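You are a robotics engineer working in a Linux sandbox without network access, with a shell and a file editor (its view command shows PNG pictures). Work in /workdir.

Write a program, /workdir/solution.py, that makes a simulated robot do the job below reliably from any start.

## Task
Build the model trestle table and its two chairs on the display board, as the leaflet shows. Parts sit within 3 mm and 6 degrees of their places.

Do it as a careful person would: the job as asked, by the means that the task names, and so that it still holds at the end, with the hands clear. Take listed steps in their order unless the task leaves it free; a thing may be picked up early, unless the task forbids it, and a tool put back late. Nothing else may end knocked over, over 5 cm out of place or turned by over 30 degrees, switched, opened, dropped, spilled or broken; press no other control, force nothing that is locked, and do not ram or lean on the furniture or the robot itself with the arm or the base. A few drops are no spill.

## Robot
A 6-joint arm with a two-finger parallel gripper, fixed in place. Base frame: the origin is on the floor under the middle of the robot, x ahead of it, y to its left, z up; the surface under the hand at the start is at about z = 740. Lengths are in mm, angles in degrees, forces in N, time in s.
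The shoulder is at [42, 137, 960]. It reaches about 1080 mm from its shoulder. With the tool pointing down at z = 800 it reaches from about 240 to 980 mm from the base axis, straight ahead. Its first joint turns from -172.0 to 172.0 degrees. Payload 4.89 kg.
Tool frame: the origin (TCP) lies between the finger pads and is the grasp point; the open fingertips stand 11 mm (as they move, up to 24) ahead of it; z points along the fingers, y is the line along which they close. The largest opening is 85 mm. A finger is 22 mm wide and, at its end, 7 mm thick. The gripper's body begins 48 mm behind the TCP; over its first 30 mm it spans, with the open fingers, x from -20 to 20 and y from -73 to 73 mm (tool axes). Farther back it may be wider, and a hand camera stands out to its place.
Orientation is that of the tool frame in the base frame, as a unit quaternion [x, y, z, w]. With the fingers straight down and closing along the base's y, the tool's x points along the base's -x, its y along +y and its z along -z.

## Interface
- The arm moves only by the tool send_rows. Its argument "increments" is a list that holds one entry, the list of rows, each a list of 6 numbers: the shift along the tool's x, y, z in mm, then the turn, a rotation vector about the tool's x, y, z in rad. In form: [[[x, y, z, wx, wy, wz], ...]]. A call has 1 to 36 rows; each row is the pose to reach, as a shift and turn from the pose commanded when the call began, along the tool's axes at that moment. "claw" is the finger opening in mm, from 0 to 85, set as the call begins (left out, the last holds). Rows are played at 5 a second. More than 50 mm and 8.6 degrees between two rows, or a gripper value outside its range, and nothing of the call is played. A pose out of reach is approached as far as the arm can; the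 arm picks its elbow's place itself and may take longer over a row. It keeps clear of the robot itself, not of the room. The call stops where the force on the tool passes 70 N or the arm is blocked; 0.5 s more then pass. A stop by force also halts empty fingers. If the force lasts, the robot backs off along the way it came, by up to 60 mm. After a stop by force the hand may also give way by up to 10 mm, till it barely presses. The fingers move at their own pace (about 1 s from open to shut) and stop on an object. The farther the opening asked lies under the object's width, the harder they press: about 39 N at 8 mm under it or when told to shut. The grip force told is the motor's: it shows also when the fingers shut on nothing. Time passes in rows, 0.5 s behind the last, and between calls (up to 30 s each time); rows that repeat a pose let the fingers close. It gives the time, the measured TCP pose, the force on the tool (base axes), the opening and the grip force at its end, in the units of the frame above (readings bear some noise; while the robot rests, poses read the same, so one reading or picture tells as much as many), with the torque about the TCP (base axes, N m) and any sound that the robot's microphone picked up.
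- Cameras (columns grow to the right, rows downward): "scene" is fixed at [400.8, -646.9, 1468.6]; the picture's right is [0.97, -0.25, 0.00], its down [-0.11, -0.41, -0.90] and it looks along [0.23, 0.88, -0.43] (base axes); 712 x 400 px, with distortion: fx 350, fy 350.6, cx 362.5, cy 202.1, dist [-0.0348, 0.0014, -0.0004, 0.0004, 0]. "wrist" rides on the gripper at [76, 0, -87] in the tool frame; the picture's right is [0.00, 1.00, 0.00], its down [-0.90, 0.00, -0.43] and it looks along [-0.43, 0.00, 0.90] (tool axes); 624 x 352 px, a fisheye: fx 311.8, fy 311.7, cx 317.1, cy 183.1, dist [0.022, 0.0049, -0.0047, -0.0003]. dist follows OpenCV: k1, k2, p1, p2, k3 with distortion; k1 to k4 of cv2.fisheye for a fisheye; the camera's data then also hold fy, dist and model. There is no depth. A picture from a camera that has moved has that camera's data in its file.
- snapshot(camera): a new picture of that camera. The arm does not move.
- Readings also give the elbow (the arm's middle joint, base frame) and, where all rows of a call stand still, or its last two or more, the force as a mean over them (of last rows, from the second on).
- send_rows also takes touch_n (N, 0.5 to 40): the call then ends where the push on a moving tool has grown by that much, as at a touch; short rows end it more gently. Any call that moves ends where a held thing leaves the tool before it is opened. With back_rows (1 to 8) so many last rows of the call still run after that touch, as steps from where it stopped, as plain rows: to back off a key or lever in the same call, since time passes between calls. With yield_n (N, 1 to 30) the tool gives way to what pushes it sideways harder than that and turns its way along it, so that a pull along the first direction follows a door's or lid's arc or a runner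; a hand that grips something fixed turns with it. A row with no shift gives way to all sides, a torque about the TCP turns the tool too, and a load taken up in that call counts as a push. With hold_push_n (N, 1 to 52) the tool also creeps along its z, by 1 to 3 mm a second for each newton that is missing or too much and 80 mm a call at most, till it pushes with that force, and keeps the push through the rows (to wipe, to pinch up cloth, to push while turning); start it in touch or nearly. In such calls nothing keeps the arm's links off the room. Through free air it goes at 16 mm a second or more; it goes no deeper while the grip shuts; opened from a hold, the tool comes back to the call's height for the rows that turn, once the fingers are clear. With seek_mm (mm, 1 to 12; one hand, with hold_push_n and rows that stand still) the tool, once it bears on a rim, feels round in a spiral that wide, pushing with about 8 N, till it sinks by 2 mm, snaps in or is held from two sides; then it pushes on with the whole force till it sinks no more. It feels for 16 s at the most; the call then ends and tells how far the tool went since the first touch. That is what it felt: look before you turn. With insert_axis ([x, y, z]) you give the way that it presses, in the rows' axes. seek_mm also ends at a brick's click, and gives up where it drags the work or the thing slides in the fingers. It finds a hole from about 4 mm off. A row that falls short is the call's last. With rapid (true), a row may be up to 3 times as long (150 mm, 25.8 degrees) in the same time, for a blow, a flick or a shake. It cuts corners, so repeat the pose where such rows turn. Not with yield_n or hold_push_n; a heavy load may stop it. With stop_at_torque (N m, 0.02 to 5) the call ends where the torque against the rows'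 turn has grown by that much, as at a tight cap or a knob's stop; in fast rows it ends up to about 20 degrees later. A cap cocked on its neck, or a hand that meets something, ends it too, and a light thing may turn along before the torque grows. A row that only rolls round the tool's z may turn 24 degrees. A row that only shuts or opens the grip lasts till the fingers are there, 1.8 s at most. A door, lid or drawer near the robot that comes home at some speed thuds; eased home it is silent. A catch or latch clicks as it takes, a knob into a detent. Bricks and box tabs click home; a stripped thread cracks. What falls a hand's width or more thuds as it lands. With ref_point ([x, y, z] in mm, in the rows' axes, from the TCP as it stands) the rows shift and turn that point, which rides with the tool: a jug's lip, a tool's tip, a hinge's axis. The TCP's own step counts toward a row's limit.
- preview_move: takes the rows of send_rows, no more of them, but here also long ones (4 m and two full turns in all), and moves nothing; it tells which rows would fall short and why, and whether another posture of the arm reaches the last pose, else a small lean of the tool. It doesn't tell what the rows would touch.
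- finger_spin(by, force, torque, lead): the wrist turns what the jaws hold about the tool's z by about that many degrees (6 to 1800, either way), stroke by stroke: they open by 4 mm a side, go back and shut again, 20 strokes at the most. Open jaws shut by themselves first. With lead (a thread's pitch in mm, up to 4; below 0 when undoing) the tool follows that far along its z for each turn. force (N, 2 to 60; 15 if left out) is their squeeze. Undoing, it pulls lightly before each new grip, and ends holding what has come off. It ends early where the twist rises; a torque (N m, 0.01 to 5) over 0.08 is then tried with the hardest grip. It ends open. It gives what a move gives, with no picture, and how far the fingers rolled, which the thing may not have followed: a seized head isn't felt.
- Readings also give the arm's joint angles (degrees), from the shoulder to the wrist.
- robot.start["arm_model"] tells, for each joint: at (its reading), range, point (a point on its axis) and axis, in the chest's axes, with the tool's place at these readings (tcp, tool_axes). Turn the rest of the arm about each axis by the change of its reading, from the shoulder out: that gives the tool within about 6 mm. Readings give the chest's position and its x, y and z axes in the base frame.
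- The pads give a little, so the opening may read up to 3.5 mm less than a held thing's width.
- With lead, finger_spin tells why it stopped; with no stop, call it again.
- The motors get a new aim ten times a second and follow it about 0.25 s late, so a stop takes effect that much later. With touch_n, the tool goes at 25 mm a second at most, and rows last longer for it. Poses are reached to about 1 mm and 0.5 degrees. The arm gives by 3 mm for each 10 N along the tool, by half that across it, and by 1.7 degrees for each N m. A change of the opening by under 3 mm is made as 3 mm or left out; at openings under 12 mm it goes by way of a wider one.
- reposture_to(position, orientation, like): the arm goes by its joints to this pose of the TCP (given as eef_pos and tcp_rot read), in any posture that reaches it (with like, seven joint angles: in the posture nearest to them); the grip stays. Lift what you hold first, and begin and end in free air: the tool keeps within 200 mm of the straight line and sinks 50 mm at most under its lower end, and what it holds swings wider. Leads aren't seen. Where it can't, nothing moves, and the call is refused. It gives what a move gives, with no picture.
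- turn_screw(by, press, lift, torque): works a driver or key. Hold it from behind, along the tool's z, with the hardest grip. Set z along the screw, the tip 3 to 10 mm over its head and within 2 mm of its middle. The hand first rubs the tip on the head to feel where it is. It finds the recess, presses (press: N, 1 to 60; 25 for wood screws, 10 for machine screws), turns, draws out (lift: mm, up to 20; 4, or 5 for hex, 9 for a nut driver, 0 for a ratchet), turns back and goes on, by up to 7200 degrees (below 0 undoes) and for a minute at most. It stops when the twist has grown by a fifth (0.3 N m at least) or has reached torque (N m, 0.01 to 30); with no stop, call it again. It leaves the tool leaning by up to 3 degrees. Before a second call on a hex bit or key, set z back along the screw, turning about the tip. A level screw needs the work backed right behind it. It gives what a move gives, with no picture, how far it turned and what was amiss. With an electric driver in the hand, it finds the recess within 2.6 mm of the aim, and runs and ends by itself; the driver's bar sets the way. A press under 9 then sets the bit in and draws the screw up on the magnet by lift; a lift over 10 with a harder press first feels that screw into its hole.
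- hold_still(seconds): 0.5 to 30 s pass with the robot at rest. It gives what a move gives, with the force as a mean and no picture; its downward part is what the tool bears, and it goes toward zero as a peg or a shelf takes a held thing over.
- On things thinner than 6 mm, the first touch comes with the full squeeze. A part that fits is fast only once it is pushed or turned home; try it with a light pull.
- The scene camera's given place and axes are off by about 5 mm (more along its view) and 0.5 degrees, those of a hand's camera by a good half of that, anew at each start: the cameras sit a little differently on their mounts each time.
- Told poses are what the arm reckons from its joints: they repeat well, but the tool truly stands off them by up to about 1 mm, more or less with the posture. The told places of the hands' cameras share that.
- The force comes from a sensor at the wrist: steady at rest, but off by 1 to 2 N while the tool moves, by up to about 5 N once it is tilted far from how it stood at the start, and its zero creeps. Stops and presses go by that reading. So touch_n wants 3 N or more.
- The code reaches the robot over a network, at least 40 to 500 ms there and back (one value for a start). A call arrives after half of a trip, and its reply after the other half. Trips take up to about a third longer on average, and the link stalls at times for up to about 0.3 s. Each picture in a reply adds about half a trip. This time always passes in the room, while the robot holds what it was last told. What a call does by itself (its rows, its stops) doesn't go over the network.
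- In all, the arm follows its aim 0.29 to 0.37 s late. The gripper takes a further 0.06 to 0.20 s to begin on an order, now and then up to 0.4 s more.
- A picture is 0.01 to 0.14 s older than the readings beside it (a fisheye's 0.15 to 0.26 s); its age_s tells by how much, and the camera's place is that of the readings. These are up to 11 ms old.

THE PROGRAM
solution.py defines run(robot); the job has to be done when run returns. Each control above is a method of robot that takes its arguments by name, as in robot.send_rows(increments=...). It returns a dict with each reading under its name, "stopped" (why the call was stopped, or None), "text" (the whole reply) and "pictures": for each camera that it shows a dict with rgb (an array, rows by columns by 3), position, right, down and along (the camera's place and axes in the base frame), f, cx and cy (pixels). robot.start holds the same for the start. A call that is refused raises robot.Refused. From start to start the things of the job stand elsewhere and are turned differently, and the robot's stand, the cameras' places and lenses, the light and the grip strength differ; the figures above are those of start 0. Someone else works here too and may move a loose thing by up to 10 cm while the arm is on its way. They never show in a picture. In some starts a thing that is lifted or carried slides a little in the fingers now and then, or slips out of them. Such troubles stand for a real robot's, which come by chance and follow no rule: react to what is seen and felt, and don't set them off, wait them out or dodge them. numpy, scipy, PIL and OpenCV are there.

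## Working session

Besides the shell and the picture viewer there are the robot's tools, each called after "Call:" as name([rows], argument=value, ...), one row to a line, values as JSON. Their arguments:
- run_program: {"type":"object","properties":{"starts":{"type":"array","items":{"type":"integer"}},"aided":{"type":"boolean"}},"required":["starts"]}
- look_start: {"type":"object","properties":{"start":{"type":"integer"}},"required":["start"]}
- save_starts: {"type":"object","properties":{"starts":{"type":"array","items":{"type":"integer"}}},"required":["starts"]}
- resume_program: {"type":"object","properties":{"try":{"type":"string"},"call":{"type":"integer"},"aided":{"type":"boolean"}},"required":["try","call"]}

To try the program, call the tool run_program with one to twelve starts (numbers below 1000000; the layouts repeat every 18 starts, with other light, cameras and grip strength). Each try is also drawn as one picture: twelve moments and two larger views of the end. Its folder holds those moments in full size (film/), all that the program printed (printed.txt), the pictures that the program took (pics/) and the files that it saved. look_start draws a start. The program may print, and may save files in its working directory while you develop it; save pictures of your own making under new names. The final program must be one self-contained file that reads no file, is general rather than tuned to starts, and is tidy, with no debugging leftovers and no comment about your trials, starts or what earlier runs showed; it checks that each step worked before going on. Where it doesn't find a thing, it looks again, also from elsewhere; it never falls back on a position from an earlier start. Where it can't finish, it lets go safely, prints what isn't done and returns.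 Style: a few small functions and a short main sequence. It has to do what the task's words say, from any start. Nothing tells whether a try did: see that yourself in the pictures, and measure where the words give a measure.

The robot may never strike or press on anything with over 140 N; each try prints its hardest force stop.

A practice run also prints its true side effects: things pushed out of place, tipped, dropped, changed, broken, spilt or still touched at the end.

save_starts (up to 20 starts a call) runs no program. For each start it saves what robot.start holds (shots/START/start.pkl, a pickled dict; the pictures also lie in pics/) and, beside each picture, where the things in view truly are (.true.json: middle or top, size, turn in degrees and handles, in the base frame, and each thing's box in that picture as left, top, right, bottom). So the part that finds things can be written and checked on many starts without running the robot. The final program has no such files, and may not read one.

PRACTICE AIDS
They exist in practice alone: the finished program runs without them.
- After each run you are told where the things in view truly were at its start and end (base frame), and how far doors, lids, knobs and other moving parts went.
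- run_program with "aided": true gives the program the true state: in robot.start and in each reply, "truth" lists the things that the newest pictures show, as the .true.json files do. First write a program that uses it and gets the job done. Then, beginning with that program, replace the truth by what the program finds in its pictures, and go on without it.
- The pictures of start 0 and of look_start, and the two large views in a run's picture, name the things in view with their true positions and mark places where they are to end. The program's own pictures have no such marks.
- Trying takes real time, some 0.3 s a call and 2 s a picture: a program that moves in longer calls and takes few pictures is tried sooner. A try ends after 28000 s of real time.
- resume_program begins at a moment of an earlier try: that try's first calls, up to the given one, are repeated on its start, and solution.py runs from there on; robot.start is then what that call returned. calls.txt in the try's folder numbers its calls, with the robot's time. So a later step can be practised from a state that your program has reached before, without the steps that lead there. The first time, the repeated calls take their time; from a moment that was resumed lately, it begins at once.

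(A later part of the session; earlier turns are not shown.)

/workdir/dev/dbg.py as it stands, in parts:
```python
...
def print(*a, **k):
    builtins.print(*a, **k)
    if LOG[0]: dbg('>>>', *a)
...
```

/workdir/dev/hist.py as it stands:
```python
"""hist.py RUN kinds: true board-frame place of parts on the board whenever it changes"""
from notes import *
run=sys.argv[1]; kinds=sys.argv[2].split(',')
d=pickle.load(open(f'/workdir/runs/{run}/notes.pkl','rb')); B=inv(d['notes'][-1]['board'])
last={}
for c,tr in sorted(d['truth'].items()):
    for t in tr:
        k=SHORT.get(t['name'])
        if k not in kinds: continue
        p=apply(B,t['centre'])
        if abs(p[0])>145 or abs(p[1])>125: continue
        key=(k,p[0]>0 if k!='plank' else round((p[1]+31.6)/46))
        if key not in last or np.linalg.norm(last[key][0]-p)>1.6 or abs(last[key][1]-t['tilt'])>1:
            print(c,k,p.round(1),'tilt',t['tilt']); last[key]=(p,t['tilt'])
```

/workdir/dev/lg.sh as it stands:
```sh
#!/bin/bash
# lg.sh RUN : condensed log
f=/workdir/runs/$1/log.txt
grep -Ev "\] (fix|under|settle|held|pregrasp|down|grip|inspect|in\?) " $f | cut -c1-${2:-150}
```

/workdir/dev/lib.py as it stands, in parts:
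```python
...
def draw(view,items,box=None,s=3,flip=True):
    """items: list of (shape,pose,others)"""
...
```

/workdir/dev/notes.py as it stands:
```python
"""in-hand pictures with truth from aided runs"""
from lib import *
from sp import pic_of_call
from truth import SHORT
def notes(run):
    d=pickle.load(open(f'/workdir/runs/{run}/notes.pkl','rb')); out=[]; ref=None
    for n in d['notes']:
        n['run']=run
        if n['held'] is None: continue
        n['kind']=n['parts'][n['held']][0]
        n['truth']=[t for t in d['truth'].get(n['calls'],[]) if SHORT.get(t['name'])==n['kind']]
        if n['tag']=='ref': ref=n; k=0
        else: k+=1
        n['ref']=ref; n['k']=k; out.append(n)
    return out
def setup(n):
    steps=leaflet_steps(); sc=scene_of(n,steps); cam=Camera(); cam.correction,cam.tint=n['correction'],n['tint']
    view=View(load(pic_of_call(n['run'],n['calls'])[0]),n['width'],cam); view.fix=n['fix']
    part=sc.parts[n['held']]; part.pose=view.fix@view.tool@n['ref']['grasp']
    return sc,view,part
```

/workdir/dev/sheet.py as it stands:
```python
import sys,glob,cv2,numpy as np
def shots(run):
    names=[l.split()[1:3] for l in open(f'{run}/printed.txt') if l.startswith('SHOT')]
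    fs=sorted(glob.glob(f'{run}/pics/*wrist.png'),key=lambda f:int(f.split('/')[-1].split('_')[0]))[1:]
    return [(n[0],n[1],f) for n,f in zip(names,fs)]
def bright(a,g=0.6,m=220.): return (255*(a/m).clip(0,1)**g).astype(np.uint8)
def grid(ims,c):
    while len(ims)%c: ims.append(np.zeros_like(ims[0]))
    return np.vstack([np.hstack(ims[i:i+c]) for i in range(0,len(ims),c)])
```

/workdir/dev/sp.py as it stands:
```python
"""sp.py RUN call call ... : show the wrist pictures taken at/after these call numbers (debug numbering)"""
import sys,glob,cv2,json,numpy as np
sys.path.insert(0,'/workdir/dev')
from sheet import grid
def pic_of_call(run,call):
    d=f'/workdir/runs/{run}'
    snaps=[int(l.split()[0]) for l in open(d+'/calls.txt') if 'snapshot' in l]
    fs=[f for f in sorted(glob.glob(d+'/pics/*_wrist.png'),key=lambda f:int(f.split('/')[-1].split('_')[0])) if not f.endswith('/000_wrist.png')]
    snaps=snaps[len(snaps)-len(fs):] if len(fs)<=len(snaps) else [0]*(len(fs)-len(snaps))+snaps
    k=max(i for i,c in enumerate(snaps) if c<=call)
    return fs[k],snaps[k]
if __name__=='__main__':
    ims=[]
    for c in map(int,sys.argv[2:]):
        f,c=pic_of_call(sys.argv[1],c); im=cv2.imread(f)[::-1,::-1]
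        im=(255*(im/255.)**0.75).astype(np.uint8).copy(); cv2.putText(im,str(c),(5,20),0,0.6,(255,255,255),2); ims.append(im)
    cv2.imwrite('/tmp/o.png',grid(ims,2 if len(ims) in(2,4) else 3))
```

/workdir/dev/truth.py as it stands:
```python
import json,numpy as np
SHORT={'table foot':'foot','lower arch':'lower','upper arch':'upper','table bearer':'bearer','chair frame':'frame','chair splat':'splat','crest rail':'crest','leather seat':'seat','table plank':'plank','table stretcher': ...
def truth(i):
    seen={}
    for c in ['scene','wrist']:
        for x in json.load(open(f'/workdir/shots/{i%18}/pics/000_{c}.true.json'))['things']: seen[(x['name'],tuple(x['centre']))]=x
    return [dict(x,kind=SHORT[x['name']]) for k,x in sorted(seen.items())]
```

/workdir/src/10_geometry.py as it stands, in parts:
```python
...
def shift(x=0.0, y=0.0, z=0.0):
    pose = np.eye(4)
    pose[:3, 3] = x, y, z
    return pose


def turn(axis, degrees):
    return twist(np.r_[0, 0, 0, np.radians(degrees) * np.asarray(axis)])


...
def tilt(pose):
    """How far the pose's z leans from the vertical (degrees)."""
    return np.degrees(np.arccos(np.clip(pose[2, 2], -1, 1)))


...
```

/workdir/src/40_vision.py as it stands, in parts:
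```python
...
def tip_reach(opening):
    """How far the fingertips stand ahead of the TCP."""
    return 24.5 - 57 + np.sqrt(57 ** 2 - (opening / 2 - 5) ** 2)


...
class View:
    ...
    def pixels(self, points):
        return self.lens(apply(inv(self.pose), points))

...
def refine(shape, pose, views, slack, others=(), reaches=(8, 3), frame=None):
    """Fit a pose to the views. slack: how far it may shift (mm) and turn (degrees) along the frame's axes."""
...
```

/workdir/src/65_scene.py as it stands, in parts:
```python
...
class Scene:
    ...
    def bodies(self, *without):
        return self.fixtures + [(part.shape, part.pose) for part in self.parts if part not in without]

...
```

```bash
cd /workdir; echo 36; dev/lg.sh 020_start36 170 | sed -n '/=== step 7/,$p' | head -60; echo 40; dev/lg.sh 020_start40 170 | sed -n '/=== step 7/,$p' | head -50
```

```text
36
[215] === step 7 cpu 61
[219] squared [-0.07  0.26  0.16  0.32 -0.13  0.11] 8.4 [ 0.1 -0.1 -0.2]
[251] aside crest [  0.   -15.26   8.2  -69.29 -69.29 -69.29] 72.4 13.44 to [ 445.93 -177.95    5.15] 90.07
[259] set down [ 0.31  0.49 -0.18 -0.19 -0.03  0.19] stopped in row 13: the force on the tool changed by as much  
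[265] squared [-0.03 -0.4  -0.07 -0.28 -0.38  0.26] 8.8 [ 0.  -0.8 -0.3]
[272] plan crest [  0.   -17.33  11.26 -76.59  76.59  64.26] 58.4 72.4 10.36 0.0
[279] set down [  19.48   -0.32 -111.81    0.23   -0.07    0.28] stopped in row 4: the held thing left the tool; the commande lost
[281] >>> the crest has slipped from the fingers
[290] squared [-0.45 -0.12  0.16 -0.3  -0.12  0.01] 8.8 [-0.1  0.2 -0.1]
[297] plan crest [  0.    17.33  11.26  76.59  76.59 -64.26] 58.4 72.4 10.52 0.0
[308] set down [ 0.59 -0.44  0.1   0.17 -0.27 -0.16] stopped in row 12: the force on the tool changed by as much  
[314] squared [ 0.19 -0.2  -0.19  0.34  0.23  0.01] 8.8 [ 0.8 -0.8 -1.1]
[321] plan crest [  0.    17.33  11.26  76.59  76.59 -64.26] 58.4 72.4 10.53 0.0
[332] set down [ 0.72  0.38 -1.12 -0.02  0.13 -0.11] stopped in row 12: the force on the tool changed by as much  
[338] squared [-0.35  0.06  0.95 -0.38  0.28  0.05] 8.8 [-0.5 -0.6 -0.9]
[345] plan crest [  0.    17.33  11.26  76.59  76.59 -64.26] 58.4 72.4 10.52 0.0
[353] SLID [ 2.26 -0.    0.28 -0.06  3.7   0.07] 0.21 0.79
[356] set down [ 0.21  0.02 -2.69 -0.05 -0.12  0.16] stopped in row 11: the force on the tool changed by as much  
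[362] squared [ 0.15 -0.18 -1.   -0.19 -0.17 -0.12] 8.8 [-0.3 -1.  -0.9]
[369] plan crest [  0.    17.33  11.26  76.59  76.59 -64.26] 58.4 72.4 10.53 0.0
[380] set down [ 0.14  0.53 -0.41  0.04 -0.11 -0.08] stopped in row 13: the force on the tool changed by as much  
[386] squared [-0.37  0.26  0.2   0.    0.    0.06] 8.8 [-0.1 -0.1 -0.6]
[393] plan crest [  0.    17.33  11.26  76.59  76.59 -64.26] 58.4 72.4 10.52 0.0
[404] set down [-0.3   0.27 -0.03  0.09 -0.16  0.04] stopped in row 13: the force on the tool changed by as much  
[410] squared [-0.04  0.13 -0.53 -0.11  0.04  0.01] 8.8 [-0.3 -0.2 -0.3]
[417] plan crest [  0.    17.33  11.26  76.59  76.59 -64.26] 58.4 72.4 10.53 0.0
[428] set down [ 0.09  0.2  -0.87 -0.38  0.12  0.07] stopped in row 13: the force on the tool changed by as much  
[434] squared [-0.07  0.18 -0.61  0.3   0.12  0.13] 8.8 [-0.1 -0.3 -0.7]
[441] plan crest [  0.    17.33  11.26  76.59  76.59 -64.26] 58.4 72.4 10.53 0.0
[452] set down [ 0.37  0.53  0.13  0.02  0.05 -0.2 ] stopped in row 13: the force on the tool changed by as much  
[458] squared [-0.38  0.21 -0.37 -0.12  0.3   0.14] 8.8 [ 0.  -0.4 -0.4]
[465] plan crest [  0.    17.33  11.26  76.59  76.59 -64.26] 58.4 72.4 10.53 0.0
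[476] set down [ 0.35  0.03 -1.55 -0.13  0.08 -0.04] stopped in row 12: the force on the tool changed by as much  
[478] >>> stopped: the crest could not be fitted
[479] >>> not built in: crest, foot, foot, lower, lower, stretcher, upper, upper, bearer, bearer, plank, plank, plank
40
[233] === step 7 cpu 68
[237] squared [-0.02 -0.67 -0.08  0.26 -0.02  0.35] 10.0 [0.6 0.6 0. ]
[244] plan crest [   0.      0.     20.46  127.29 -127.29    0.  ] 58.4 72.4 1.94 0.0
[250] >>> the crest was not gripped as planned
[256] squared [-0.1  -0.38 -0.64  0.04 -0.11  0.09] 8.8 [ 0.4  0.3 -0.3]
[263] plan crest [   0.      0.     20.46  127.29 -127.29    0.  ] 58.4 72.4 1.94 0.0
[270] squared [ 0.09 -0.68  0.33  0.03 -0.36  0.09] 8.8 [ 0.3  0.4 -0.2]
[277] plan crest [   0.      0.     20.46  127.29 -127.29    0.  ] 58.4 72.4 1.95 0.0
[284] squared [ 0.09 -0.66 -0.25 -0.04  0.11  0.24] 8.8 [0.9 0.3 0. ]
[291] plan crest [   0.      0.     20.46  127.29 -127.29    0.  ] 58.4 72.4 1.94 0.0
[298] squared [-0.23 -0.3  -0.29  0.03 -0.36  0.24] 8.8 [ 0.3  0.  -0.7]
[305] plan crest [   0.      0.     20.46  127.29 -127.29    0.  ] 58.4 72.4 1.93 0.0
[312] squared [ 0.59 -0.63 -0.01  0.17  0.19 -0.01] 10.0 [ 0.3 -0.1 -0.6]
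[319] plan crest [   0.      0.     20.46  127.29 -127.29    0.  ] 58.4 72.4 1.94 0.0
[326] squared [-0.63 -0.28  0.34  0.11  0.04  0.09] 8.8 [ 0.3  0.2 -0.2]
[333] plan crest [   0.      0.     20.46  127.29 -127.29    0.  ] 58.4 72.4 1.93 0.0
[340] squared [ 0.72 -0.33 -0.04 -0.36 -0.03  0.24] 10.0 [ 0.6 -0.1 -0.5]
[347] plan crest [   0.      0.     20.46  127.29 -127.29    0.  ] 58.4 72.4 1.95 0.0
[354] squared [ 0.33 -0.5   0.03  0.02  0.26 -0.16] 10.0 [ 0.4 -0.1 -0.3]
[361] plan crest [   0.      0.     20.46  127.29 -127.29    0.  ] 58.4 72.4 1.95 0.0
[368] squared [ 0.25 -1.   -0.51  0.04 -0.11 -0.16] 8.8 [-0.1  0.  -0.3]
[375] plan crest [   0.      0.     20.46  127.29 -127.29    0.  ] 58.4 72.4 1.94 0.0
[378] >>> stopped: the crest could not be fitted
[379] >>> not built in: crest, foot, foot, lower, lower, stretcher, upper, upper, bearer, bearer, plank, plank, plank
```

```bash
cd /workdir/dev && for s in 46 47; do echo $s; python hist.py 020_start$s seat; sed -n '/=== step 2/,/=== step 4/p' ../runs/020_start$s/log.txt | grep -Ev "fix|settle" | cut -c1-150 | head -60; ./lg.sh 020_start$s 170 | tail -9; done
```

```text
46
88 seat [-59.4  70.1  94.8] tilt 0
90 seat [-60.1  70.8  81.8] tilt 9
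92 seat [-60.1  70.8  72.8] tilt 9
95 seat [-60.8  70.1  70.8] tilt 5
108 seat [58.  71.6 93.8] tilt 0
110 seat [58.  71.5 78.8] tilt 0
112 seat [58.  71.5 69.8] tilt 0
132 seat [-60.8  71.5  71.8] tilt 5
135 seat [-60.8  70.1  70.8] tilt 5
[75] === step 2 cpu 38
[80] inspect seat [-0.05  0.43  0.71 -2.67 -0.34 -0.07] 0.5 z 0.0 tilt 0.0
[80] plan seat [  0.     0.    28.61 180.01  -0.     0.  ] 35 49.0 2.79 0.0
[83] pregrasp [ 0.96 -0.25  0.    0.    0.    0.55] 0.5
[84] down [ 0.76 -0.86 -0.91 -0.14  0.22  0.26] [0.2 0.  0.4] None
[85] grip 35 34.8 30.9 [0.2 0.1 0.7]
[88] held [ 0.59  0.18 -0.    0.13 -0.25 -0.17] 0.51 loose [-0.54  3.98 -8.76] 0.63
[88] SLID [-0.54  0.01  3.98 -0.01 -8.76  0.  ] 0.51 0.63
[88] under frame [-0.03  0.17 -0.   -0.01 -0.   -0.09] 0.55 tilt 0.01
[90] held [-0.01 -0.04 -0.01  0.15 -0.14 -0.05] 0.8 loose [-0.67  4.04 -8.87] 0.8
[90] under frame [-0.02  0.05 -0.    0.   -0.   -0.01] 0.55 tilt 0.01
[91] insert err [-0.4  -0.35  1.64 -0.07 -0.01 -0.26] [0.4 0.2 1.3] [-0.11, 0.07, 0.03]  None
[92] held [-0.12 -0.12 -0.    0.07 -0.04 -0.08] 0.52 loose [ 0.47  1.01 -7.98] 0.77
[92] SLID [ 0.47  0.04  1.01 -0.01 -7.98 -0.01] 0.52 0.77
[92] under frame [-0.02 -0.01 -0.    0.   -0.   -0.01] 0.64 tilt 0.01
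[92] in? 1.89
[95] under frame [-0.04  0.09 -0.   -0.    0.    0.02] 0.68 tilt 0.01
[95] verify [ 1.32  0.84  0.31 -0.34 -0.91  0.09] 0.55 offset 1.76 home 0.23 0.07
[95] === step 3 cpu 41
[100] inspect seat [-0.26 -0.49  0.72  1.73 -0.13 -0.42] 0.63 z -0.0 tilt 0.0
[100] plan seat [   0.     -5.93   29.12 -119.28  119.28   15.7 ] 43 57.0 4.68 0.0
[103] pregrasp [-0.15  0.67 -0.02 -0.01  0.   -0.46] 0.54
[104] down [ 0.61  0.53  0.6  -0.07  0.22 -0.19] [-0.4  0.5  0.1] None
[105] grip 43 43.2 30.5 [-0.3  0.8  0.8]
[108] held [ 0.63  0.51  0.01 -0.02 -0.24 -0.02] 0.63 loose [-0.02  1.45 -2.09] 0.65
[108] under frame [ 0.08  0.05  0.   -0.   -0.    0.01] 0.6 tilt 0.0
[110] held [ 0.33 -0.08 -0.   -0.06 -0.37  0.01] 0.63 loose [ 0.4   0.74 -1.37] 0.67
[110] under frame [ 0.03  0.03  0.   -0.   -0.   -0.01] 0.58 tilt 0.01
[111] insert err [-0.36 -0.42  0.23 -0.36 -0.24 -0.24] [-0.9  0.7  0.2] [-0.11, -0.11, -0.01] row 9: the force on the tool  None
[112] held [-0.1  -0.08 -0.   -0.03 -0.05  0.04] 0.5 loose [-0.    0.35  0.2 ] 0.57
[112] under frame [ 0.11  0.24  0.01 -0.01  0.    0.1 ] 0.58 tilt 0.01
[112] in? 0.32
[115] under frame [ 0.06 -0.2  -0.01  0.    0.   -0.02] 0.59 tilt 0.01
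[115] verify [-0.07 -0.03  0.01  0.08 -0.04  0.  ] 0.34 offset 0.11 home 0.33 0.04
[115] === step 4 cpu 43
[481] === step 20 cpu 100
[483] pressed [-0.56  0.28 -0.55 -0.02  0.26 -0.1 ] 85.2 stopped in row 18:
[486] pressed [ 0.76  0.41 -0.66  0.04  0.11 -0.2 ] 85.2 stopped in row 17:
[491] squared [-0.19 -0.17 -0.27 -0.04 -0.11 -0.21] 10.8 [ 0.5  0.  -1. ]
[497] squared [ 0.1  -0.52  0.35  0.07  0.47  0.02] 10.8 [ 0.1  0.  -0.9]
[504] under frame [-0.14  0.24 -0.   -0.   -0.   -0.22] 0.51 tilt 0.02
[504] verify [ 0.    0.27  0.07 -0.01  0.22 -0.91] 0.74 offset 0.71 home 0.65 0.09
[508] under frame [-0.12  0.14 -0.   -0.   -0.   -0.09] 0.5 tilt 0.02
[508] verify [ 0.02 -0.18  1.37 -0.06 -0.16  0.27] 0.66 offset 1.45 home 0.57 0.04
[512] under splat [-0.03 -0.12 -0.    0.   -0.    0.05] 0.46 tilt 0.02
[512] verify [-0.29 -0.36  0.13  0.35  0.29  0.14] 0.51 offset 0.65 home 0.47 0.24
[516] under splat [-0.    0.08 -0.   -0.   -0.    0.  ] 0.36 tilt 0.03
[516] verify [-0.4  -0.3   0.46  0.15 -0.04  0.  ] 0.58 offset 0.73 home 0.56 0.17
[520] under bearer [ 0.02  0.01  0.   -0.    0.03 -0.01] 0.06 tilt 0.03
[520] under bearer [ 0.    0.01  0.   -0.    0.   -0.01] 0.2 tilt 0.0
[520] verify [-0.15  0.91 -0.82 -0.02 -0.2  -0.67] 0.72 offset 2.77 home 0.67 0.04
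[524] under bearer [-0.01 -0.   -0.    0.   -0.01  0.  ] 0.02 tilt 0.01
[524] under bearer [-0.05 -0.    0.    0.   -0.09 -0.01] 0.12 tilt 0.09
[524] verify [ 0.13  0.46 -0.84  0.34 -0.31 -0.73] 0.72 offset 2.7 home 0.66 0.71
[528] under bearer [ 0. -0.  0.  0.  0. -0.] 0.0 tilt 0.0
[528] under bearer [-0.  0.  0.  0.  0.  0.] 0.0 tilt 0.0
[528] verify [-0.28  1.88 -0.72 -0.21 -0.09 -0.34] 0.81 offset 2.87 home 0.47 0.7
[529] >>> the table and both chairs are built
[497] squared [ 0.1  -0.52  0.35  0.07  0.47  0.02] 10.8 [ 0.1  0.  -0.9]
[504] verify [ 0.    0.27  0.07 -0.01  0.22 -0.91] 0.74 offset 0.71 home 0.65 0.09
[508] verify [ 0.02 -0.18  1.37 -0.06 -0.16  0.27] 0.66 offset 1.45 home 0.57 0.04
[512] verify [-0.29 -0.36  0.13  0.35  0.29  0.14] 0.51 offset 0.65 home 0.47 0.24
[516] verify [-0.4  -0.3   0.46  0.15 -0.04  0.  ] 0.58 offset 0.73 home 0.56 0.17
[520] verify [-0.15  0.91 -0.82 -0.02 -0.2  -0.67] 0.72 offset 2.77 home 0.67 0.04
[524] verify [ 0.13  0.46 -0.84  0.34 -0.31 -0.73] 0.72 offset 2.7 home 0.66 0.71
[528] verify [-0.28  1.88 -0.72 -0.21 -0.09 -0.34] 0.81 offset 2.87 home 0.47 0.7
[529] >>> the table and both chairs are built
47
104 seat [-57.9  73.4  90.6] tilt 0
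106 seat [-57.2  71.3  82.6] tilt 10
108 seat [-57.9  70.6  72.6] tilt 9
111 seat [-59.3  70.6  68.6] tilt 0
124 seat [56.6 70.6 92.6] tilt 0
126 seat [54.5 71.3 80.6] tilt 6
128 seat [54.5 72.7 70.6] tilt 6
148 seat [-58.6  72.7  69.6] tilt 1
151 seat [-58.6  71.3  68.6] tilt 0
[91] === step 2 cpu 45
[96] inspect seat [-0.39  0.06  0.28  0.26  1.04 -0.53] 0.6 z -0.0 tilt 0.0
[96] plan seat [  0.     0.    28.61   0.   180.01   0.  ] 35 49.0 1.97 0.0
[99] pregrasp [ 0.66  0.03 -0.05  0.    0.01  0.18] 0.73
[100] down [-0.63 -0.18 -0.07 -0.14  0.07  0.18] [-0.3  0.   0.5] None
[101] grip 35 34.8 37.4 [ 0.1 -0.3  0.4]
[104] held [-0.48  0.41 -0.01 -0.02 -0.22  0.  ] 0.69 loose [-0.63  3.56 -9.47] 0.8
[104] SLID [-0.63  0.1   3.56 -0.02 -9.47 -0.1 ] 0.69 0.8
[104] under frame [-0.02  0.11  0.    0.    0.    0.08] 0.6 tilt 0.0
[106] held [-0.07  0.01 -0.   -0.05  0.02 -0.11] 0.82 loose [-0.42  2.62 -7.63] 0.81
[106] under frame [-0.09 -0.04 -0.    0.    0.    0.03] 0.63 tilt 0.0
[107] insert err [-0.26 -0.11  0.83  0.06 -0.25 -0.11] [-0.8 -0.2  3.4] [-0.05, 0.01, 0.03]  None
[108] held [-0.03 -0.25 -0.    0.07 -0.01 -0.07] 0.53 loose [ 0.1   0.57 -8.2 ] 0.74
[108] SLID [ 0.1   0.08  0.57 -0.01 -8.2  -0.02] 0.53 0.74
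[108] under frame [-0.05 -0.03  0.    0.    0.   -0.05] 0.7 tilt 0.0
[108] in? 2.32
[111] under frame [ 0.12  0.04 -0.   -0.    0.   -0.02] 0.64 tilt 0.01
[111] verify [ 0.02  0.55  0.19 -0.12  1.   -0.18] 0.71 offset 0.9 home 0.57 0.09
[111] === step 3 cpu 50
[116] inspect seat [ 0.15  0.66 -0.15  0.08 -0.92 -0.39] 0.62 z -0.0 tilt 0.0
[116] plan seat [ -4.04   0.    29.91   0.   170.01   0.  ] 35 49.0 4.03 0.0
[119] pregrasp [ 0.32 -0.32 -0.03 -0.    0.01  0.64] 0.77
[120] down [-0.28 -0.44 -0.38 -0.09  0.12  0.21] [ 0.3  0.7 -0.3] None
[121] grip 35 34.8 36.5 [0.1 1.  0.2]
[124] held [ 0.54  0.28 -0.   -0.08 -0.38 -0.12] 0.58 loose [-0.36  3.03 -5.72] 0.72
[124] SLID [-0.36  0.16  3.03  0.02 -5.72 -0.09] 0.58 0.72
[124] under frame [-0.03  0.25  0.01 -0.01  0.   -0.06] 0.6 tilt 0.01
[126] held [-0.08  0.12 -0.   -0.05  0.05  0.04] 0.79 loose [-0.49  3.24 -5.9 ] 0.77
[126] under frame [-0.17  0.02 -0.   -0.   -0.   -0.  ] 0.6 tilt 0.01
[127] insert err [0.09 0.98 0.81 0.02 0.1  0.31] [-1.1 -0.4  4. ] [-0.04, -0.15, 0.02]  None
[128] held [ 0.02 -0.02 -0.    0.02 -0.03  0.04] 0.79 loose [ 0.37  2.77 -7.08] 0.83
[128] under frame [-0.03  0.11  0.   -0.01  0.01 -0.06] 0.56 tilt 0.02
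[128] in? 1.33
[131] under frame [ 0.04 -0.04  0.    0.    0.   -0.01] 0.62 tilt 0.02
[131] verify [ 0.04 -0.07  0.16  0.05 -0.01 -0.17] 0.55 offset 0.25 home 0.57 0.1
[131] === step 4 cpu 54
[489] === step 20 cpu 131
[491] pressed [-0.42 -0.09 -0.78  0.02 -0.26 -0.18] 85.2 stopped in row 18:
[494] pressed [ 0.04 -0.05 -0.69  0.11 -0.04  0.13] 85.2 stopped in row 18:
[499] squared [ 0.53 -0.4  -0.84  0.11 -0.04  0.  ] 10.8 [-0.1 -0.9 -0.5]
[505] squared [-0.46 -0.3   0.05  0.42 -0.17  0.11] 10.8 [-0.4 -0.4 -0.2]
[512] under frame [-0.02 -0.1   0.    0.   -0.    0.1 ] 0.56 tilt 0.02
[512] verify [ 0.75 -0.1   0.82  0.35 -0.02 -0.32] 0.65 offset 1.29 home 0.5 0.07
[516] under frame [ 0.06 -0.05 -0.    0.    0.   -0.08] 0.58 tilt 0.01
[516] verify [-0.16  1.27  0.3  -0.01  0.3  -1.4 ] 0.68 offset 1.92 home 0.36 0.01
[520] under splat [ 0.03  0.01  0.   -0.    0.    0.02] 0.52 tilt 0.02
[520] verify [-0.35  0.74  0.49  0.89 -0.17 -0.44] 0.6 offset 1.12 home 0.53 0.33
[524] under splat [-0.02 -0.15 -0.    0.   -0.    0.07] 0.36 tilt 0.0
[524] verify [-0.34  0.15 -0.29  0.68  0.03 -0.47] 0.57 offset 0.64 home 0.53 0.07
[528] under bearer [-0.03 -0.   -0.    0.   -0.05  0.  ] 0.29 tilt 0.05
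[528] under bearer [-0.01  0.01 -0.   -0.   -0.02 -0.01] 0.08 tilt 0.02
[528] verify [-0.49  0.53 -0.62  0.2  -0.02  0.39] 0.8 offset 1.62 home 0.74 0.32
[532] under bearer [-0.06  0.01  0.   -0.   -0.1   0.02] 0.23 tilt 0.1
[532] under bearer [ 0.01 -0.01  0.    0.    0.01  0.  ] 0.08 tilt 0.01
[532] verify [-0.1  -0.69 -0.5   0.15 -0.07  0.08] 0.79 offset 1.15 home 0.72 0.29
[536] under bearer [ 0.  0.  0.  0.  0. -0.] 0.0 tilt 0.0
[536] under bearer [ 0. -0.  0.  0.  0. -0.] 0.0 tilt 0.0
[536] verify [-0.38  0.77 -0.48  0.51 -0.1   0.14] 0.86 offset 1.22 home 0.74 0.37
[537] >>> the table and both chairs are built
[505] squared [-0.46 -0.3   0.05  0.42 -0.17  0.11] 10.8 [-0.4 -0.4 -0.2]
[512] verify [ 0.75 -0.1   0.82  0.35 -0.02 -0.32] 0.65 offset 1.29 home 0.5 0.07
[516] verify [-0.16  1.27  0.3  -0.01  0.3  -1.4 ] 0.68 offset 1.92 home 0.36 0.01
[520] verify [-0.35  0.74  0.49  0.89 -0.17 -0.44] 0.6 offset 1.12 home 0.53 0.33
[524] verify [-0.34  0.15 -0.29  0.68  0.03 -0.47] 0.57 offset 0.64 home 0.53 0.07
[528] verify [-0.49  0.53 -0.62  0.2  -0.02  0.39] 0.8 offset 1.62 home 0.74 0.32
[532] verify [-0.1  -0.69 -0.5   0.15 -0.07  0.08] 0.79 offset 1.15 home 0.72 0.29
[536] verify [-0.38  0.77 -0.48  0.51 -0.1   0.14] 0.86 offset 1.22 home 0.74 0.37
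[537] >>> the table and both chairs are built
```

```bash
cd /workdir/dev && cat > t22.py <<'E'
from notes import *
ims=[]
for run,call in (('020_start46',88),('020_start47',104),('020_start47',124)):
    n=[n for n in notes(run) if n['calls']==call and n['tag']=='held'][0]
    sc,view,part=setup(n); others=sc.bodies(part)
    tool=view.fix@view.tool; pads=tool@shift(z=tip_reach(n['bite'])-8)
    print(run,call,n['truth'] and [(t['centre'],t['tilt']) for t in n['truth']],part.middle)
    p0,q0=refine(part.shape,part.pose,[view],(0.8,0.6,0.12,0.7,0.8,0.7),others,(5,3),pads)
    def slid(drop,angle):
        g=pads@shift(*-drop*tool[2,:3]*[1,0,1])@turn(Y,angle)@inv(pads)@part.pose
        return refine(part.shape,g,[view],(0.6,0.4,1,0.5,2,0.5),others,(5,3),pads)
    p1,q1=max((slid(*s) for s in product((0.5,2.5,4.5,7),range(-8,9,4))),key=lambda f:f[1]); print(q0,q1)
    ims+=[draw(view,[],(*view.pixels(part.middle),110,100),4),draw(view,[(part.shape,p0,others)],(*view.pixels(part.middle),110,100),4),draw(view,[(part.shape,p1,others)],(*view.pixels(part.middle),110,100),4)]
cv2.imwrite('/tmp/o.png',tile(ims,3))
E
python t22.py; sed -n '/=== step 7/,$p' ../runs/020_start40/log.txt | grep -Ev "fix" | cut -c1-150 | head -24;  sed -n '/^\[272\]/,/^\[332\]/p' ../runs/020_start36/log.txt | grep -Ev "fix" | cut -c1-150 | head -50
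```

```text
020_start46 88 [([586.0, 570.0, 835.0], 0), ([981.0, 316.0, 747.0], 0)] [587.47 569.07 834.03]
0.5071743776735073 0.6335739369496703
020_start47 104 [([483.0, 677.0, 831.0], 0), ([867.0, 513.0, 747.0], 0)] [483.47 676.55 830.46]
0.6888340902447788 0.7986239896123122
020_start47 124 [([480.0, 676.0, 809.0], 0), ([562.0, 594.0, 833.0], 0)] [562.52 592.49 832.99]
0.579173810155233 0.7160184244973044
[233] === step 7 cpu 68
[237] squared [-0.02 -0.67 -0.08  0.26 -0.02  0.35] 10.0 [0.6 0.6 0. ]
[244] settle 1.17 3.8 -0.12
[244] inspect crest [ 0.02 -0.7   0.37 -3.06 -0.6   0.35] 0.59 z 0.02 tilt 0.0
[244] plan crest [   0.      0.     20.46  127.29 -127.29    0.  ] 58.4 72.4 1.94 0.0
[247] pregrasp [-0.2  0.1 -0.  -0.   0.   0.1] 0.69
[248] down [ 0.21 -0.56  0.31  0.   -0.    0.16] [ 0.6 -0.2 -0.1] None
[249] grip 58.4 58.8 30.2 [ 0.5 -0.5  0.4]
[250] >>> the crest was not gripped as planned
[256] squared [-0.1  -0.38 -0.64  0.04 -0.11  0.09] 8.8 [ 0.4  0.3 -0.3]
[263] settle 3.5 6.03 10.56
[263] inspect crest [ 1.16 -0.23 -8.2  -0.11  0.01 -0.21] 0.45 z 12.02 tilt 0.0
[263] plan crest [   0.      0.     20.46  127.29 -127.29    0.  ] 58.4 72.4 1.94 0.0
[266] pregrasp [-0.94  1.07  0.    0.    0.    0.04] 0.17
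[270] squared [ 0.09 -0.68  0.33  0.03 -0.36  0.09] 8.8 [ 0.3  0.4 -0.2]
[277] settle 3.38 3.44 8.67
[277] inspect crest [-0.6   1.24 -0.    0.   -0.    0.83] 0.45 z 12.02 tilt 0.0
[277] plan crest [   0.      0.     20.46  127.29 -127.29    0.  ] 58.4 72.4 1.95 0.0
[280] pregrasp [-0.48 -0.22 -0.   -0.    0.   -0.18] 0.14
[284] squared [ 0.09 -0.66 -0.25 -0.04  0.11  0.24] 8.8 [0.9 0.3 0. ]
[291] settle 2.86 5.9 10.94
[291] inspect crest [-0.01 -1.2   0.   -0.    0.   -0.96] 0.46 z 12.02 tilt 0.0
[291] plan crest [   0.      0.     20.46  127.29 -127.29    0.  ] 58.4 72.4 1.94 0.0
[294] pregrasp [ 0.12 -0.5  -0.    0.   -0.    0.5 ] 0.12
[272] settle 1.32 85.96 -0.28
[272] inspect crest [-0.4   0.11  0.23  0.1   0.03  0.11] 0.74 z 5.15 tilt 90.0
[272] plan crest [  0.   -17.33  11.26 -76.59  76.59  64.26] 58.4 72.4 10.36 0.0
[275] pregrasp [ 0.18 -0.    0.06  0.    0.01  0.  ] 0.56
[276] down [ 0.01  0.48 -0.35  0.32 -0.06  0.29] [ 0.3 -1.  -0.4] None
[277] grip 58.4 58.8 23.2 [ 0.4 -0.9 -0.3]
[279] set down [  19.48   -0.32 -111.81    0.23   -0.07    0.28] stopped in row 4: the held thing left the tool; the commande lost
[281] >>> the crest has slipped from the fingers
[290] squared [-0.45 -0.12  0.16 -0.3  -0.12  0.01] 8.8 [-0.1  0.2 -0.1]
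[297] settle 1.46 85.54 0.15
[297] inspect crest [-0.26  1.25  0.29  1.89  0.12 -1.2 ] 0.72 z 5.15 tilt 90.0
[297] plan crest [  0.    17.33  11.26  76.59  76.59 -64.26] 58.4 72.4 10.52 0.0
[300] pregrasp [-0.27  0.   -0.16 -0.   -0.24  0.  ] 0.59
[301] down [-0.51 -0.66 -0.21 -0.07 -0.44  0.2 ] [-0.1 -1.  -0.5] None
[302] grip 58.4 59.2 22.9 [ 0.  -1.1 -0.1]
[305] held [-0.43  0.06 -0.02  0.2   0.25 -0.26] 0.71 loose [-0.07 -0.88  3.03] 0.77
[305] under splat [-0.45 -0.16  0.02  0.   -0.01  0.01] 0.51 tilt 0.01
[308] set down [ 0.59 -0.44  0.1   0.17 -0.27 -0.16] stopped in row 12: the force on the tool changed by as much  
[314] squared [ 0.19 -0.2  -0.19  0.34  0.23  0.01] 8.8 [ 0.8 -0.8 -1.1]
[321] settle 0.98 86.27 -0.63
[321] inspect crest [ 0.74  0.06 -0.51  0.27  0.07  0.15] 0.73 z 5.15 tilt 90.0
[321] plan crest [  0.    17.33  11.26  76.59  76.59 -64.26] 58.4 72.4 10.53 0.0
[324] pregrasp [-0.07  0.    0.06  0.   -0.07  0.  ] 0.57
[325] down [-0.15 -0.04 -0.02 -0.21  0.01  0.12] [-0.5 -0.7 -0.5] None
[326] grip 58.4 58.8 22.9 [-0.3 -0.5 -0.1]
[329] held [ 0.58  0.    0.02 -0.03  0.    0.06] 0.73 loose [ 1.76 -0.78 -4.43] 0.78
[329] under splat [-0.03 -0.09  0.02  0.    0.   -0.07] 0.53 tilt 0.01
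[332] set down [ 0.72  0.38 -1.12 -0.02  0.13 -0.11] stopped in row 12: the force on the tool changed by as much  
```

View /tmp/o.png

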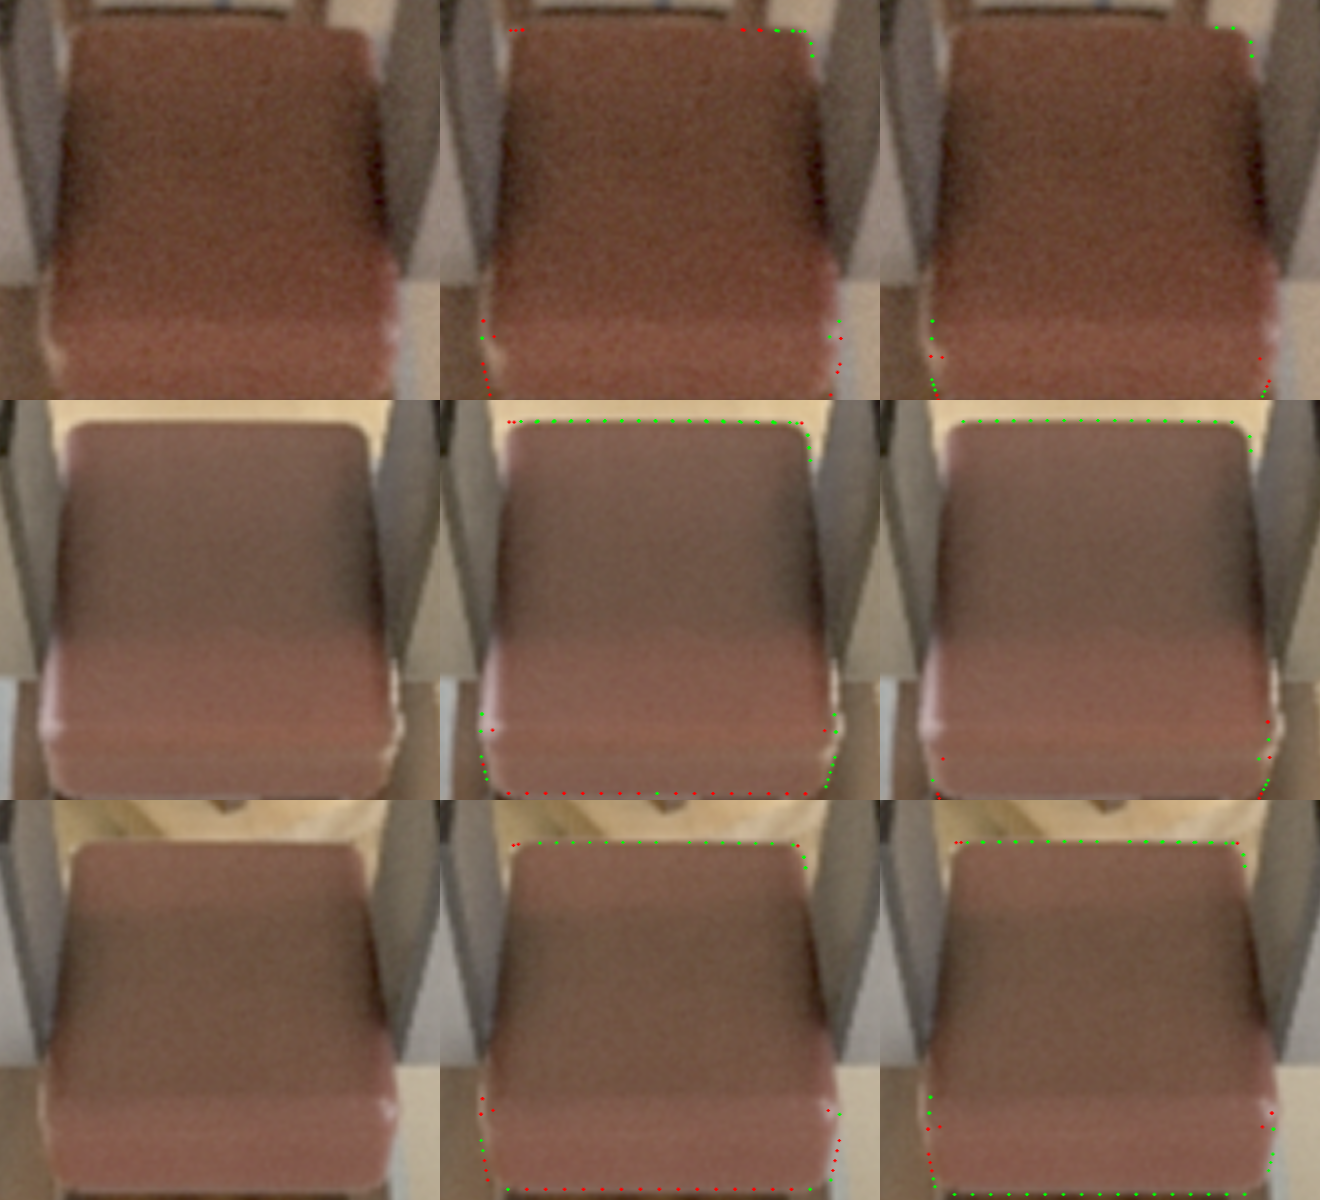

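```bash
cd /workdir && grep -E "^ *(24[7-9]|25[0-3]) " runs/020_start40/calls.txt | cut -c1-420; grep -E "^ *(27[7-9]|30[3-8]|330|331) " runs/020_start36/calls.txt | cut -c1-420; ls runs/020_start36 | head; cd dev; cat > t23.py <<'E'
from notes import *
import re
for d in sorted(glob.glob('/workdir/runs/020_*')):
    run=d.split('/')[-1]; ns=notes(run)
    for l in open(d+'/log.txt'):
        if 'SLID' in l:
            c=int(l[1:l.index(']')]); n=[n for n in ns if n['calls']==c and n['tag']=='held']
            if not n: continue
            n=n[0]; sc,view,part=setup(n)
            t=min(n['truth'],key=lambda t:np.linalg.norm(t['centre']-part.middle),default=None)
            print(run[4:],n['kind'],n['k'],l.strip(),'| unslid tilt',round(tilt(part.pose),1),'truth',t and (t['tilt'],(t['centre']-part.middle).round(1)))
E
python t23.py
```

```text
247 535.3 s snapshot
248 538.2 s send_rows
249 539.5 s send_rows
250 541.1 s send_rows
251 542.4 s send_rows
252 544.3 s send_rows
253 545.6 s send_rows
277 640.4 s send_rows
278 642.1 s send_rows
279 643.7 s send_rows
303 701.9 s send_rows
304 709.4 s send_rows
305 709.5 s snapshot
306 711.6 s send_rows
307 719.0 s send_rows
308 722.1 s send_rows
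330 778.4 s send_rows
331 785.8 s send_rows
calls.txt
film
film.png
log.txt
notes.pkl
pics
printed.txt
solution.py
states.pkl
start36 seat 1 [110] SLID [-0.51  0.08  3.28 -0.04 -6.57  0.01] 0.72 0.83 | unslid tilt 0.2 truth (0, array([ 0.3,  1.1, -0.3]))
start36 seat 3 [114] SLID [ 0.42 -0.05  1.34  0.01 -6.99 -0.05] 0.39 0.8 | unslid tilt 6.6 truth (7, array([-0.1,  0.3,  0.2]))
start36 splat 1 [130] SLID [-0.15 -0.06  3.76  0.08  2.11 -0.  ] 0.3 0.5 | unslid tilt 0.2 truth (0, array([-0.2,  0.1, -3.8]))
start36 splat 2 [132] SLID [-0.07 -0.17  7.47  0.02  2.31  0.02] 0.31 0.51 | unslid tilt 2.3 truth (2, array([-0.2,  0.7, -7.1]))
start36 crest 1 [353] SLID [ 2.26 -0.    0.28 -0.06  3.7   0.07] 0.21 0.79 | unslid tilt 0.3 truth (179, array([ 0.9,  1.2, -2. ]))
start38 foot 1 [309] SLID [0.41 0.04 1.71 0.06 0.13 0.08] 0.62 0.75 | unslid tilt 0.3 truth (0, array([-0.1, -0.6, -2.1]))
start38 plank 1 [497] SLID [-0.04  0.1   0.97 -0.01 -0.07  0.07] 0.61 0.74 | unslid tilt 1.1 truth None
start40 frame 1 [64] SLID [ 0.02  0.24  5.12 -0.05  0.52  0.09] 0.28 0.69 | unslid tilt 0.3 truth (0, array([-0.3, -0.1, -5.6]))
start42 seat 2 [90] SLID [ 0.35  0.03  0.32  0.01 -1.42  0.  ] 0.63 0.77 | unslid tilt 0.4 truth (0, array([ 0.2, -0.4,  0.4]))
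start45 plank 1 [453] SLID [-0.03  0.09  0.75 -0.02 -0.19  0.23] 0.64 0.74 | unslid tilt 0.2 truth None
start46 seat 1 [88] SLID [-0.54  0.01  3.98 -0.01 -8.76  0.  ] 0.51 0.63 | unslid tilt 0.1 truth (0, array([-1.5,  0.9,  1. ]))
start46 seat 3 [92] SLID [ 0.47  0.04  1.01 -0.01 -7.98 -0.01] 0.52 0.77 | unslid tilt 8.8 truth (9, array([-0.6,  0.5,  1.3]))
start46 plank 1 [419] SLID [-0.   -0.02  0.94 -0.   -0.11  0.21] 0.6 0.73 | unslid tilt 0.6 truth None
start47 seat 1 [104] SLID [-0.63  0.1   3.56 -0.02 -9.47 -0.1 ] 0.69 0.8 | unslid tilt 0.2 truth (0, array([-0.5,  0.5,  0.5]))
start47 seat 3 [108] SLID [ 0.1   0.08  0.57 -0.01 -8.2  -0.02] 0.53 0.74 | unslid tilt 9.3 truth (9, array([-0.6,  0.4,  1. ]))
start47 seat 1 [124] SLID [-0.36  0.16  3.03  0.02 -5.72 -0.09] 0.58 0.72 | unslid tilt 0.1 truth (0, array([-0.5,  1.5,  0. ]))
start47 crest 2 [192] SLID [-0.96 -0.    0.75  0.08  3.15 -0.08] 0.5 0.73 | unslid tilt 0.1 truth (0, array([-0.7,  0.7,  0.1]))
start50 crest 2 [182] SLID [-0.72  0.01  1.08 -0.29  2.45  0.29] 0.51 0.66 | unslid tilt 0.4 truth (0, array([0.4, 1. , 0.1]))
start51 seat 2 [113] SLID [-0.28  0.15  2.81 -0.05 -7.19 -0.07] 0.59 0.7 | unslid tilt 0.6 truth (1, array([1.4, 0.3, 0.1]))
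start52 frame 1 [70] SLID [-0.02  0.04  5.85 -0.02 -0.27  0.03] 0.31 0.72 | unslid tilt 0.1 truth (0, array([-0.7,  0.8, -5.2]))
start52 plank 1 [449] SLID [ 0.    0.07  4.06 -0.02 -0.04  0.04] 0.32 0.78 | unslid tilt 0.1 truth None
start52 plank 1 [538] SLID [-0.89 -0.06  2.17  0.08 -2.75 -0.14] 0.52 0.64 | unslid tilt 4.5 truth None
```

```bash
cd /workdir && cp solution.py /tmp/sol_keep.py && cat > solution.py <<'E'
import numpy as np
from scipy.spatial.transform import Rotation
def run(robot):
    s=robot.start
    print({k:s[k] for k in s if k in('eef_pos','tcp_rot','joint angles','width')})
    R=Rotation.from_quat(s['tcp_rot']).as_matrix()
    d=np.array([0,0,-15.])@R
    rows=[[0.]*6]+[list(d*k/3)+[0,0,0] for k in (1,2,3,3,3)]
    print(robot.preview_move(increments=[rows])['text'][:700])
    print(robot.send_rows(increments=[rows])['text'][:900])
E
python dev/sp.py 020_start36 275 300 305 329
```

```text
(no output)
```

Call:
resume_program(try="020_start36", call=304)

```text
start 36: the program ran to its end; ended at 711 s after 2 calls; force stops 0; side effects: chair crest0 is still touched; low arch1 is still touched; picture: runs/021_start36/film.png
truly, at the start (base frame, mm): table foot middle [678.0, 128.0, 750.0], turned 29.0 degrees; lower arch middle [630.0, 244.0, 766.0], turned -41.0 degrees; upper arch middle [728.0, 179.0, 759.0], turned -143.0 degrees; table bearer middle [306.0, 360.0, 748.0], turned 48.0 degrees; chair frame middle [772.0, -32.0, 769.0], turned 129.0 degrees; chair splat middle [788.0, 351.0, 776.0], turned -45.0 degrees; crest rail middle [700.0, -8.0, 748.0], turned 61.0 degrees; leather seat middle [814.0, 133.0, 747.0], turned 45.0 degrees; table foot middle [563.0, 135.0, 750.0], turned 68.0 degrees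; lower arch middle [484.0, 205.0, 766.0], turned 28.0 degrees; upper arch middle [668.0, 523.0, 759.0], turned 28.0 degrees; table bearer middle [449.0, 325.0, 760.0], turned -141.0 degrees; chair frame middle [739.0, 556.0, 769.0], turned 178.0 degrees; chair splat middle [856.0, 283.0, 776.0], turned -45.0 degrees; crest rail middle [746.0, 67.0, 748.0], turned -121.0 degrees; leather seat middle [916.0, 183.0, 747.0], turned 113.0 degrees
truly, at the end (base frame, mm): table bearer middle [306.0, 360.0, 748.0], turned 48.0 degrees; chair frame middle [636.0, 456.0, 777.0], turned -45.0 degrees; chair splat middle [651.0, 471.0, 830.0], turned -45.0 degrees; crest rail middle [655.0, 467.0, 895.0], turned -45.0 degrees; leather seat middle [634.0, 452.0, 809.0], turned -45.0 degrees; lower arch middle [488.0, 210.0, 767.0], turned 30.0 degrees; upper arch middle [668.0, 523.0, 759.0], turned 28.0 degrees; table bearer middle [449.0, 325.0, 760.0], turned -141.0 degrees; chair frame middle [555.0, 537.0, 777.0], turned -45.0 degrees; chair splat middle [570.0, 552.0, 830.0], turned -45.0 degrees; crest rail middle [570.0, 553.0, 864.0], turned -45.0 degrees; leather seat middle [551.0, 535.0, 809.0], turned 135.0 degrees; table stretcher middle [139.0, 584.0, 756.0], turned -58.0 degrees; table plank middle [207.0, 626.0, 756.0], turned -58.0 degrees; table plank middle [275.0, 669.0, 756.0], turned -58.0 degrees; table plank middle [342.0, 712.0, 756.0], turned -58.0 degrees
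{'eef_pos': [639.2, 456.2, 899.9], 'tcp_rot': [-0.293, 0.701, 0.251, 0.6], 'width': 59.2, 'joint angles': [19.3, 53.8, 0.0, 107.9, 241.8, 64.2, -4.4]}
every row is in reach
time: 711.1
eef_pos: [642.6, 454.2, 898.4]
tcp_rot: [-0.291, 0.699, 0.25, 0.604]
wrist_force: [-0.2, -2.1, 0.4]
ft_torque: [0.07, 0.03, 0.33]
width: 59.2
gripper_force: 22.5
joint angles: [19.0, 54.4, 0.0, 107.5, 242.5, 64.2, -4.3]
elbow: [384.0, 119.0, 1208.0]
joints allow a turn about the tool's z of: [180.0, -170.0]
the forearm leant on something, up to 78 N
chest position: [0.1, -0.1, 959.9]
chest axes: [[1.0, 0.0002, 0.0001], [-0.0002, 1.0, 0.0], [-0.0001, 0.0, 1.0]]
hardest press of base, trunk or arm so far: 77 N
stops so far: 1
stopped in row 5: the arm was blocked (forearm on something outside); the commanded pose is now the measured one
```

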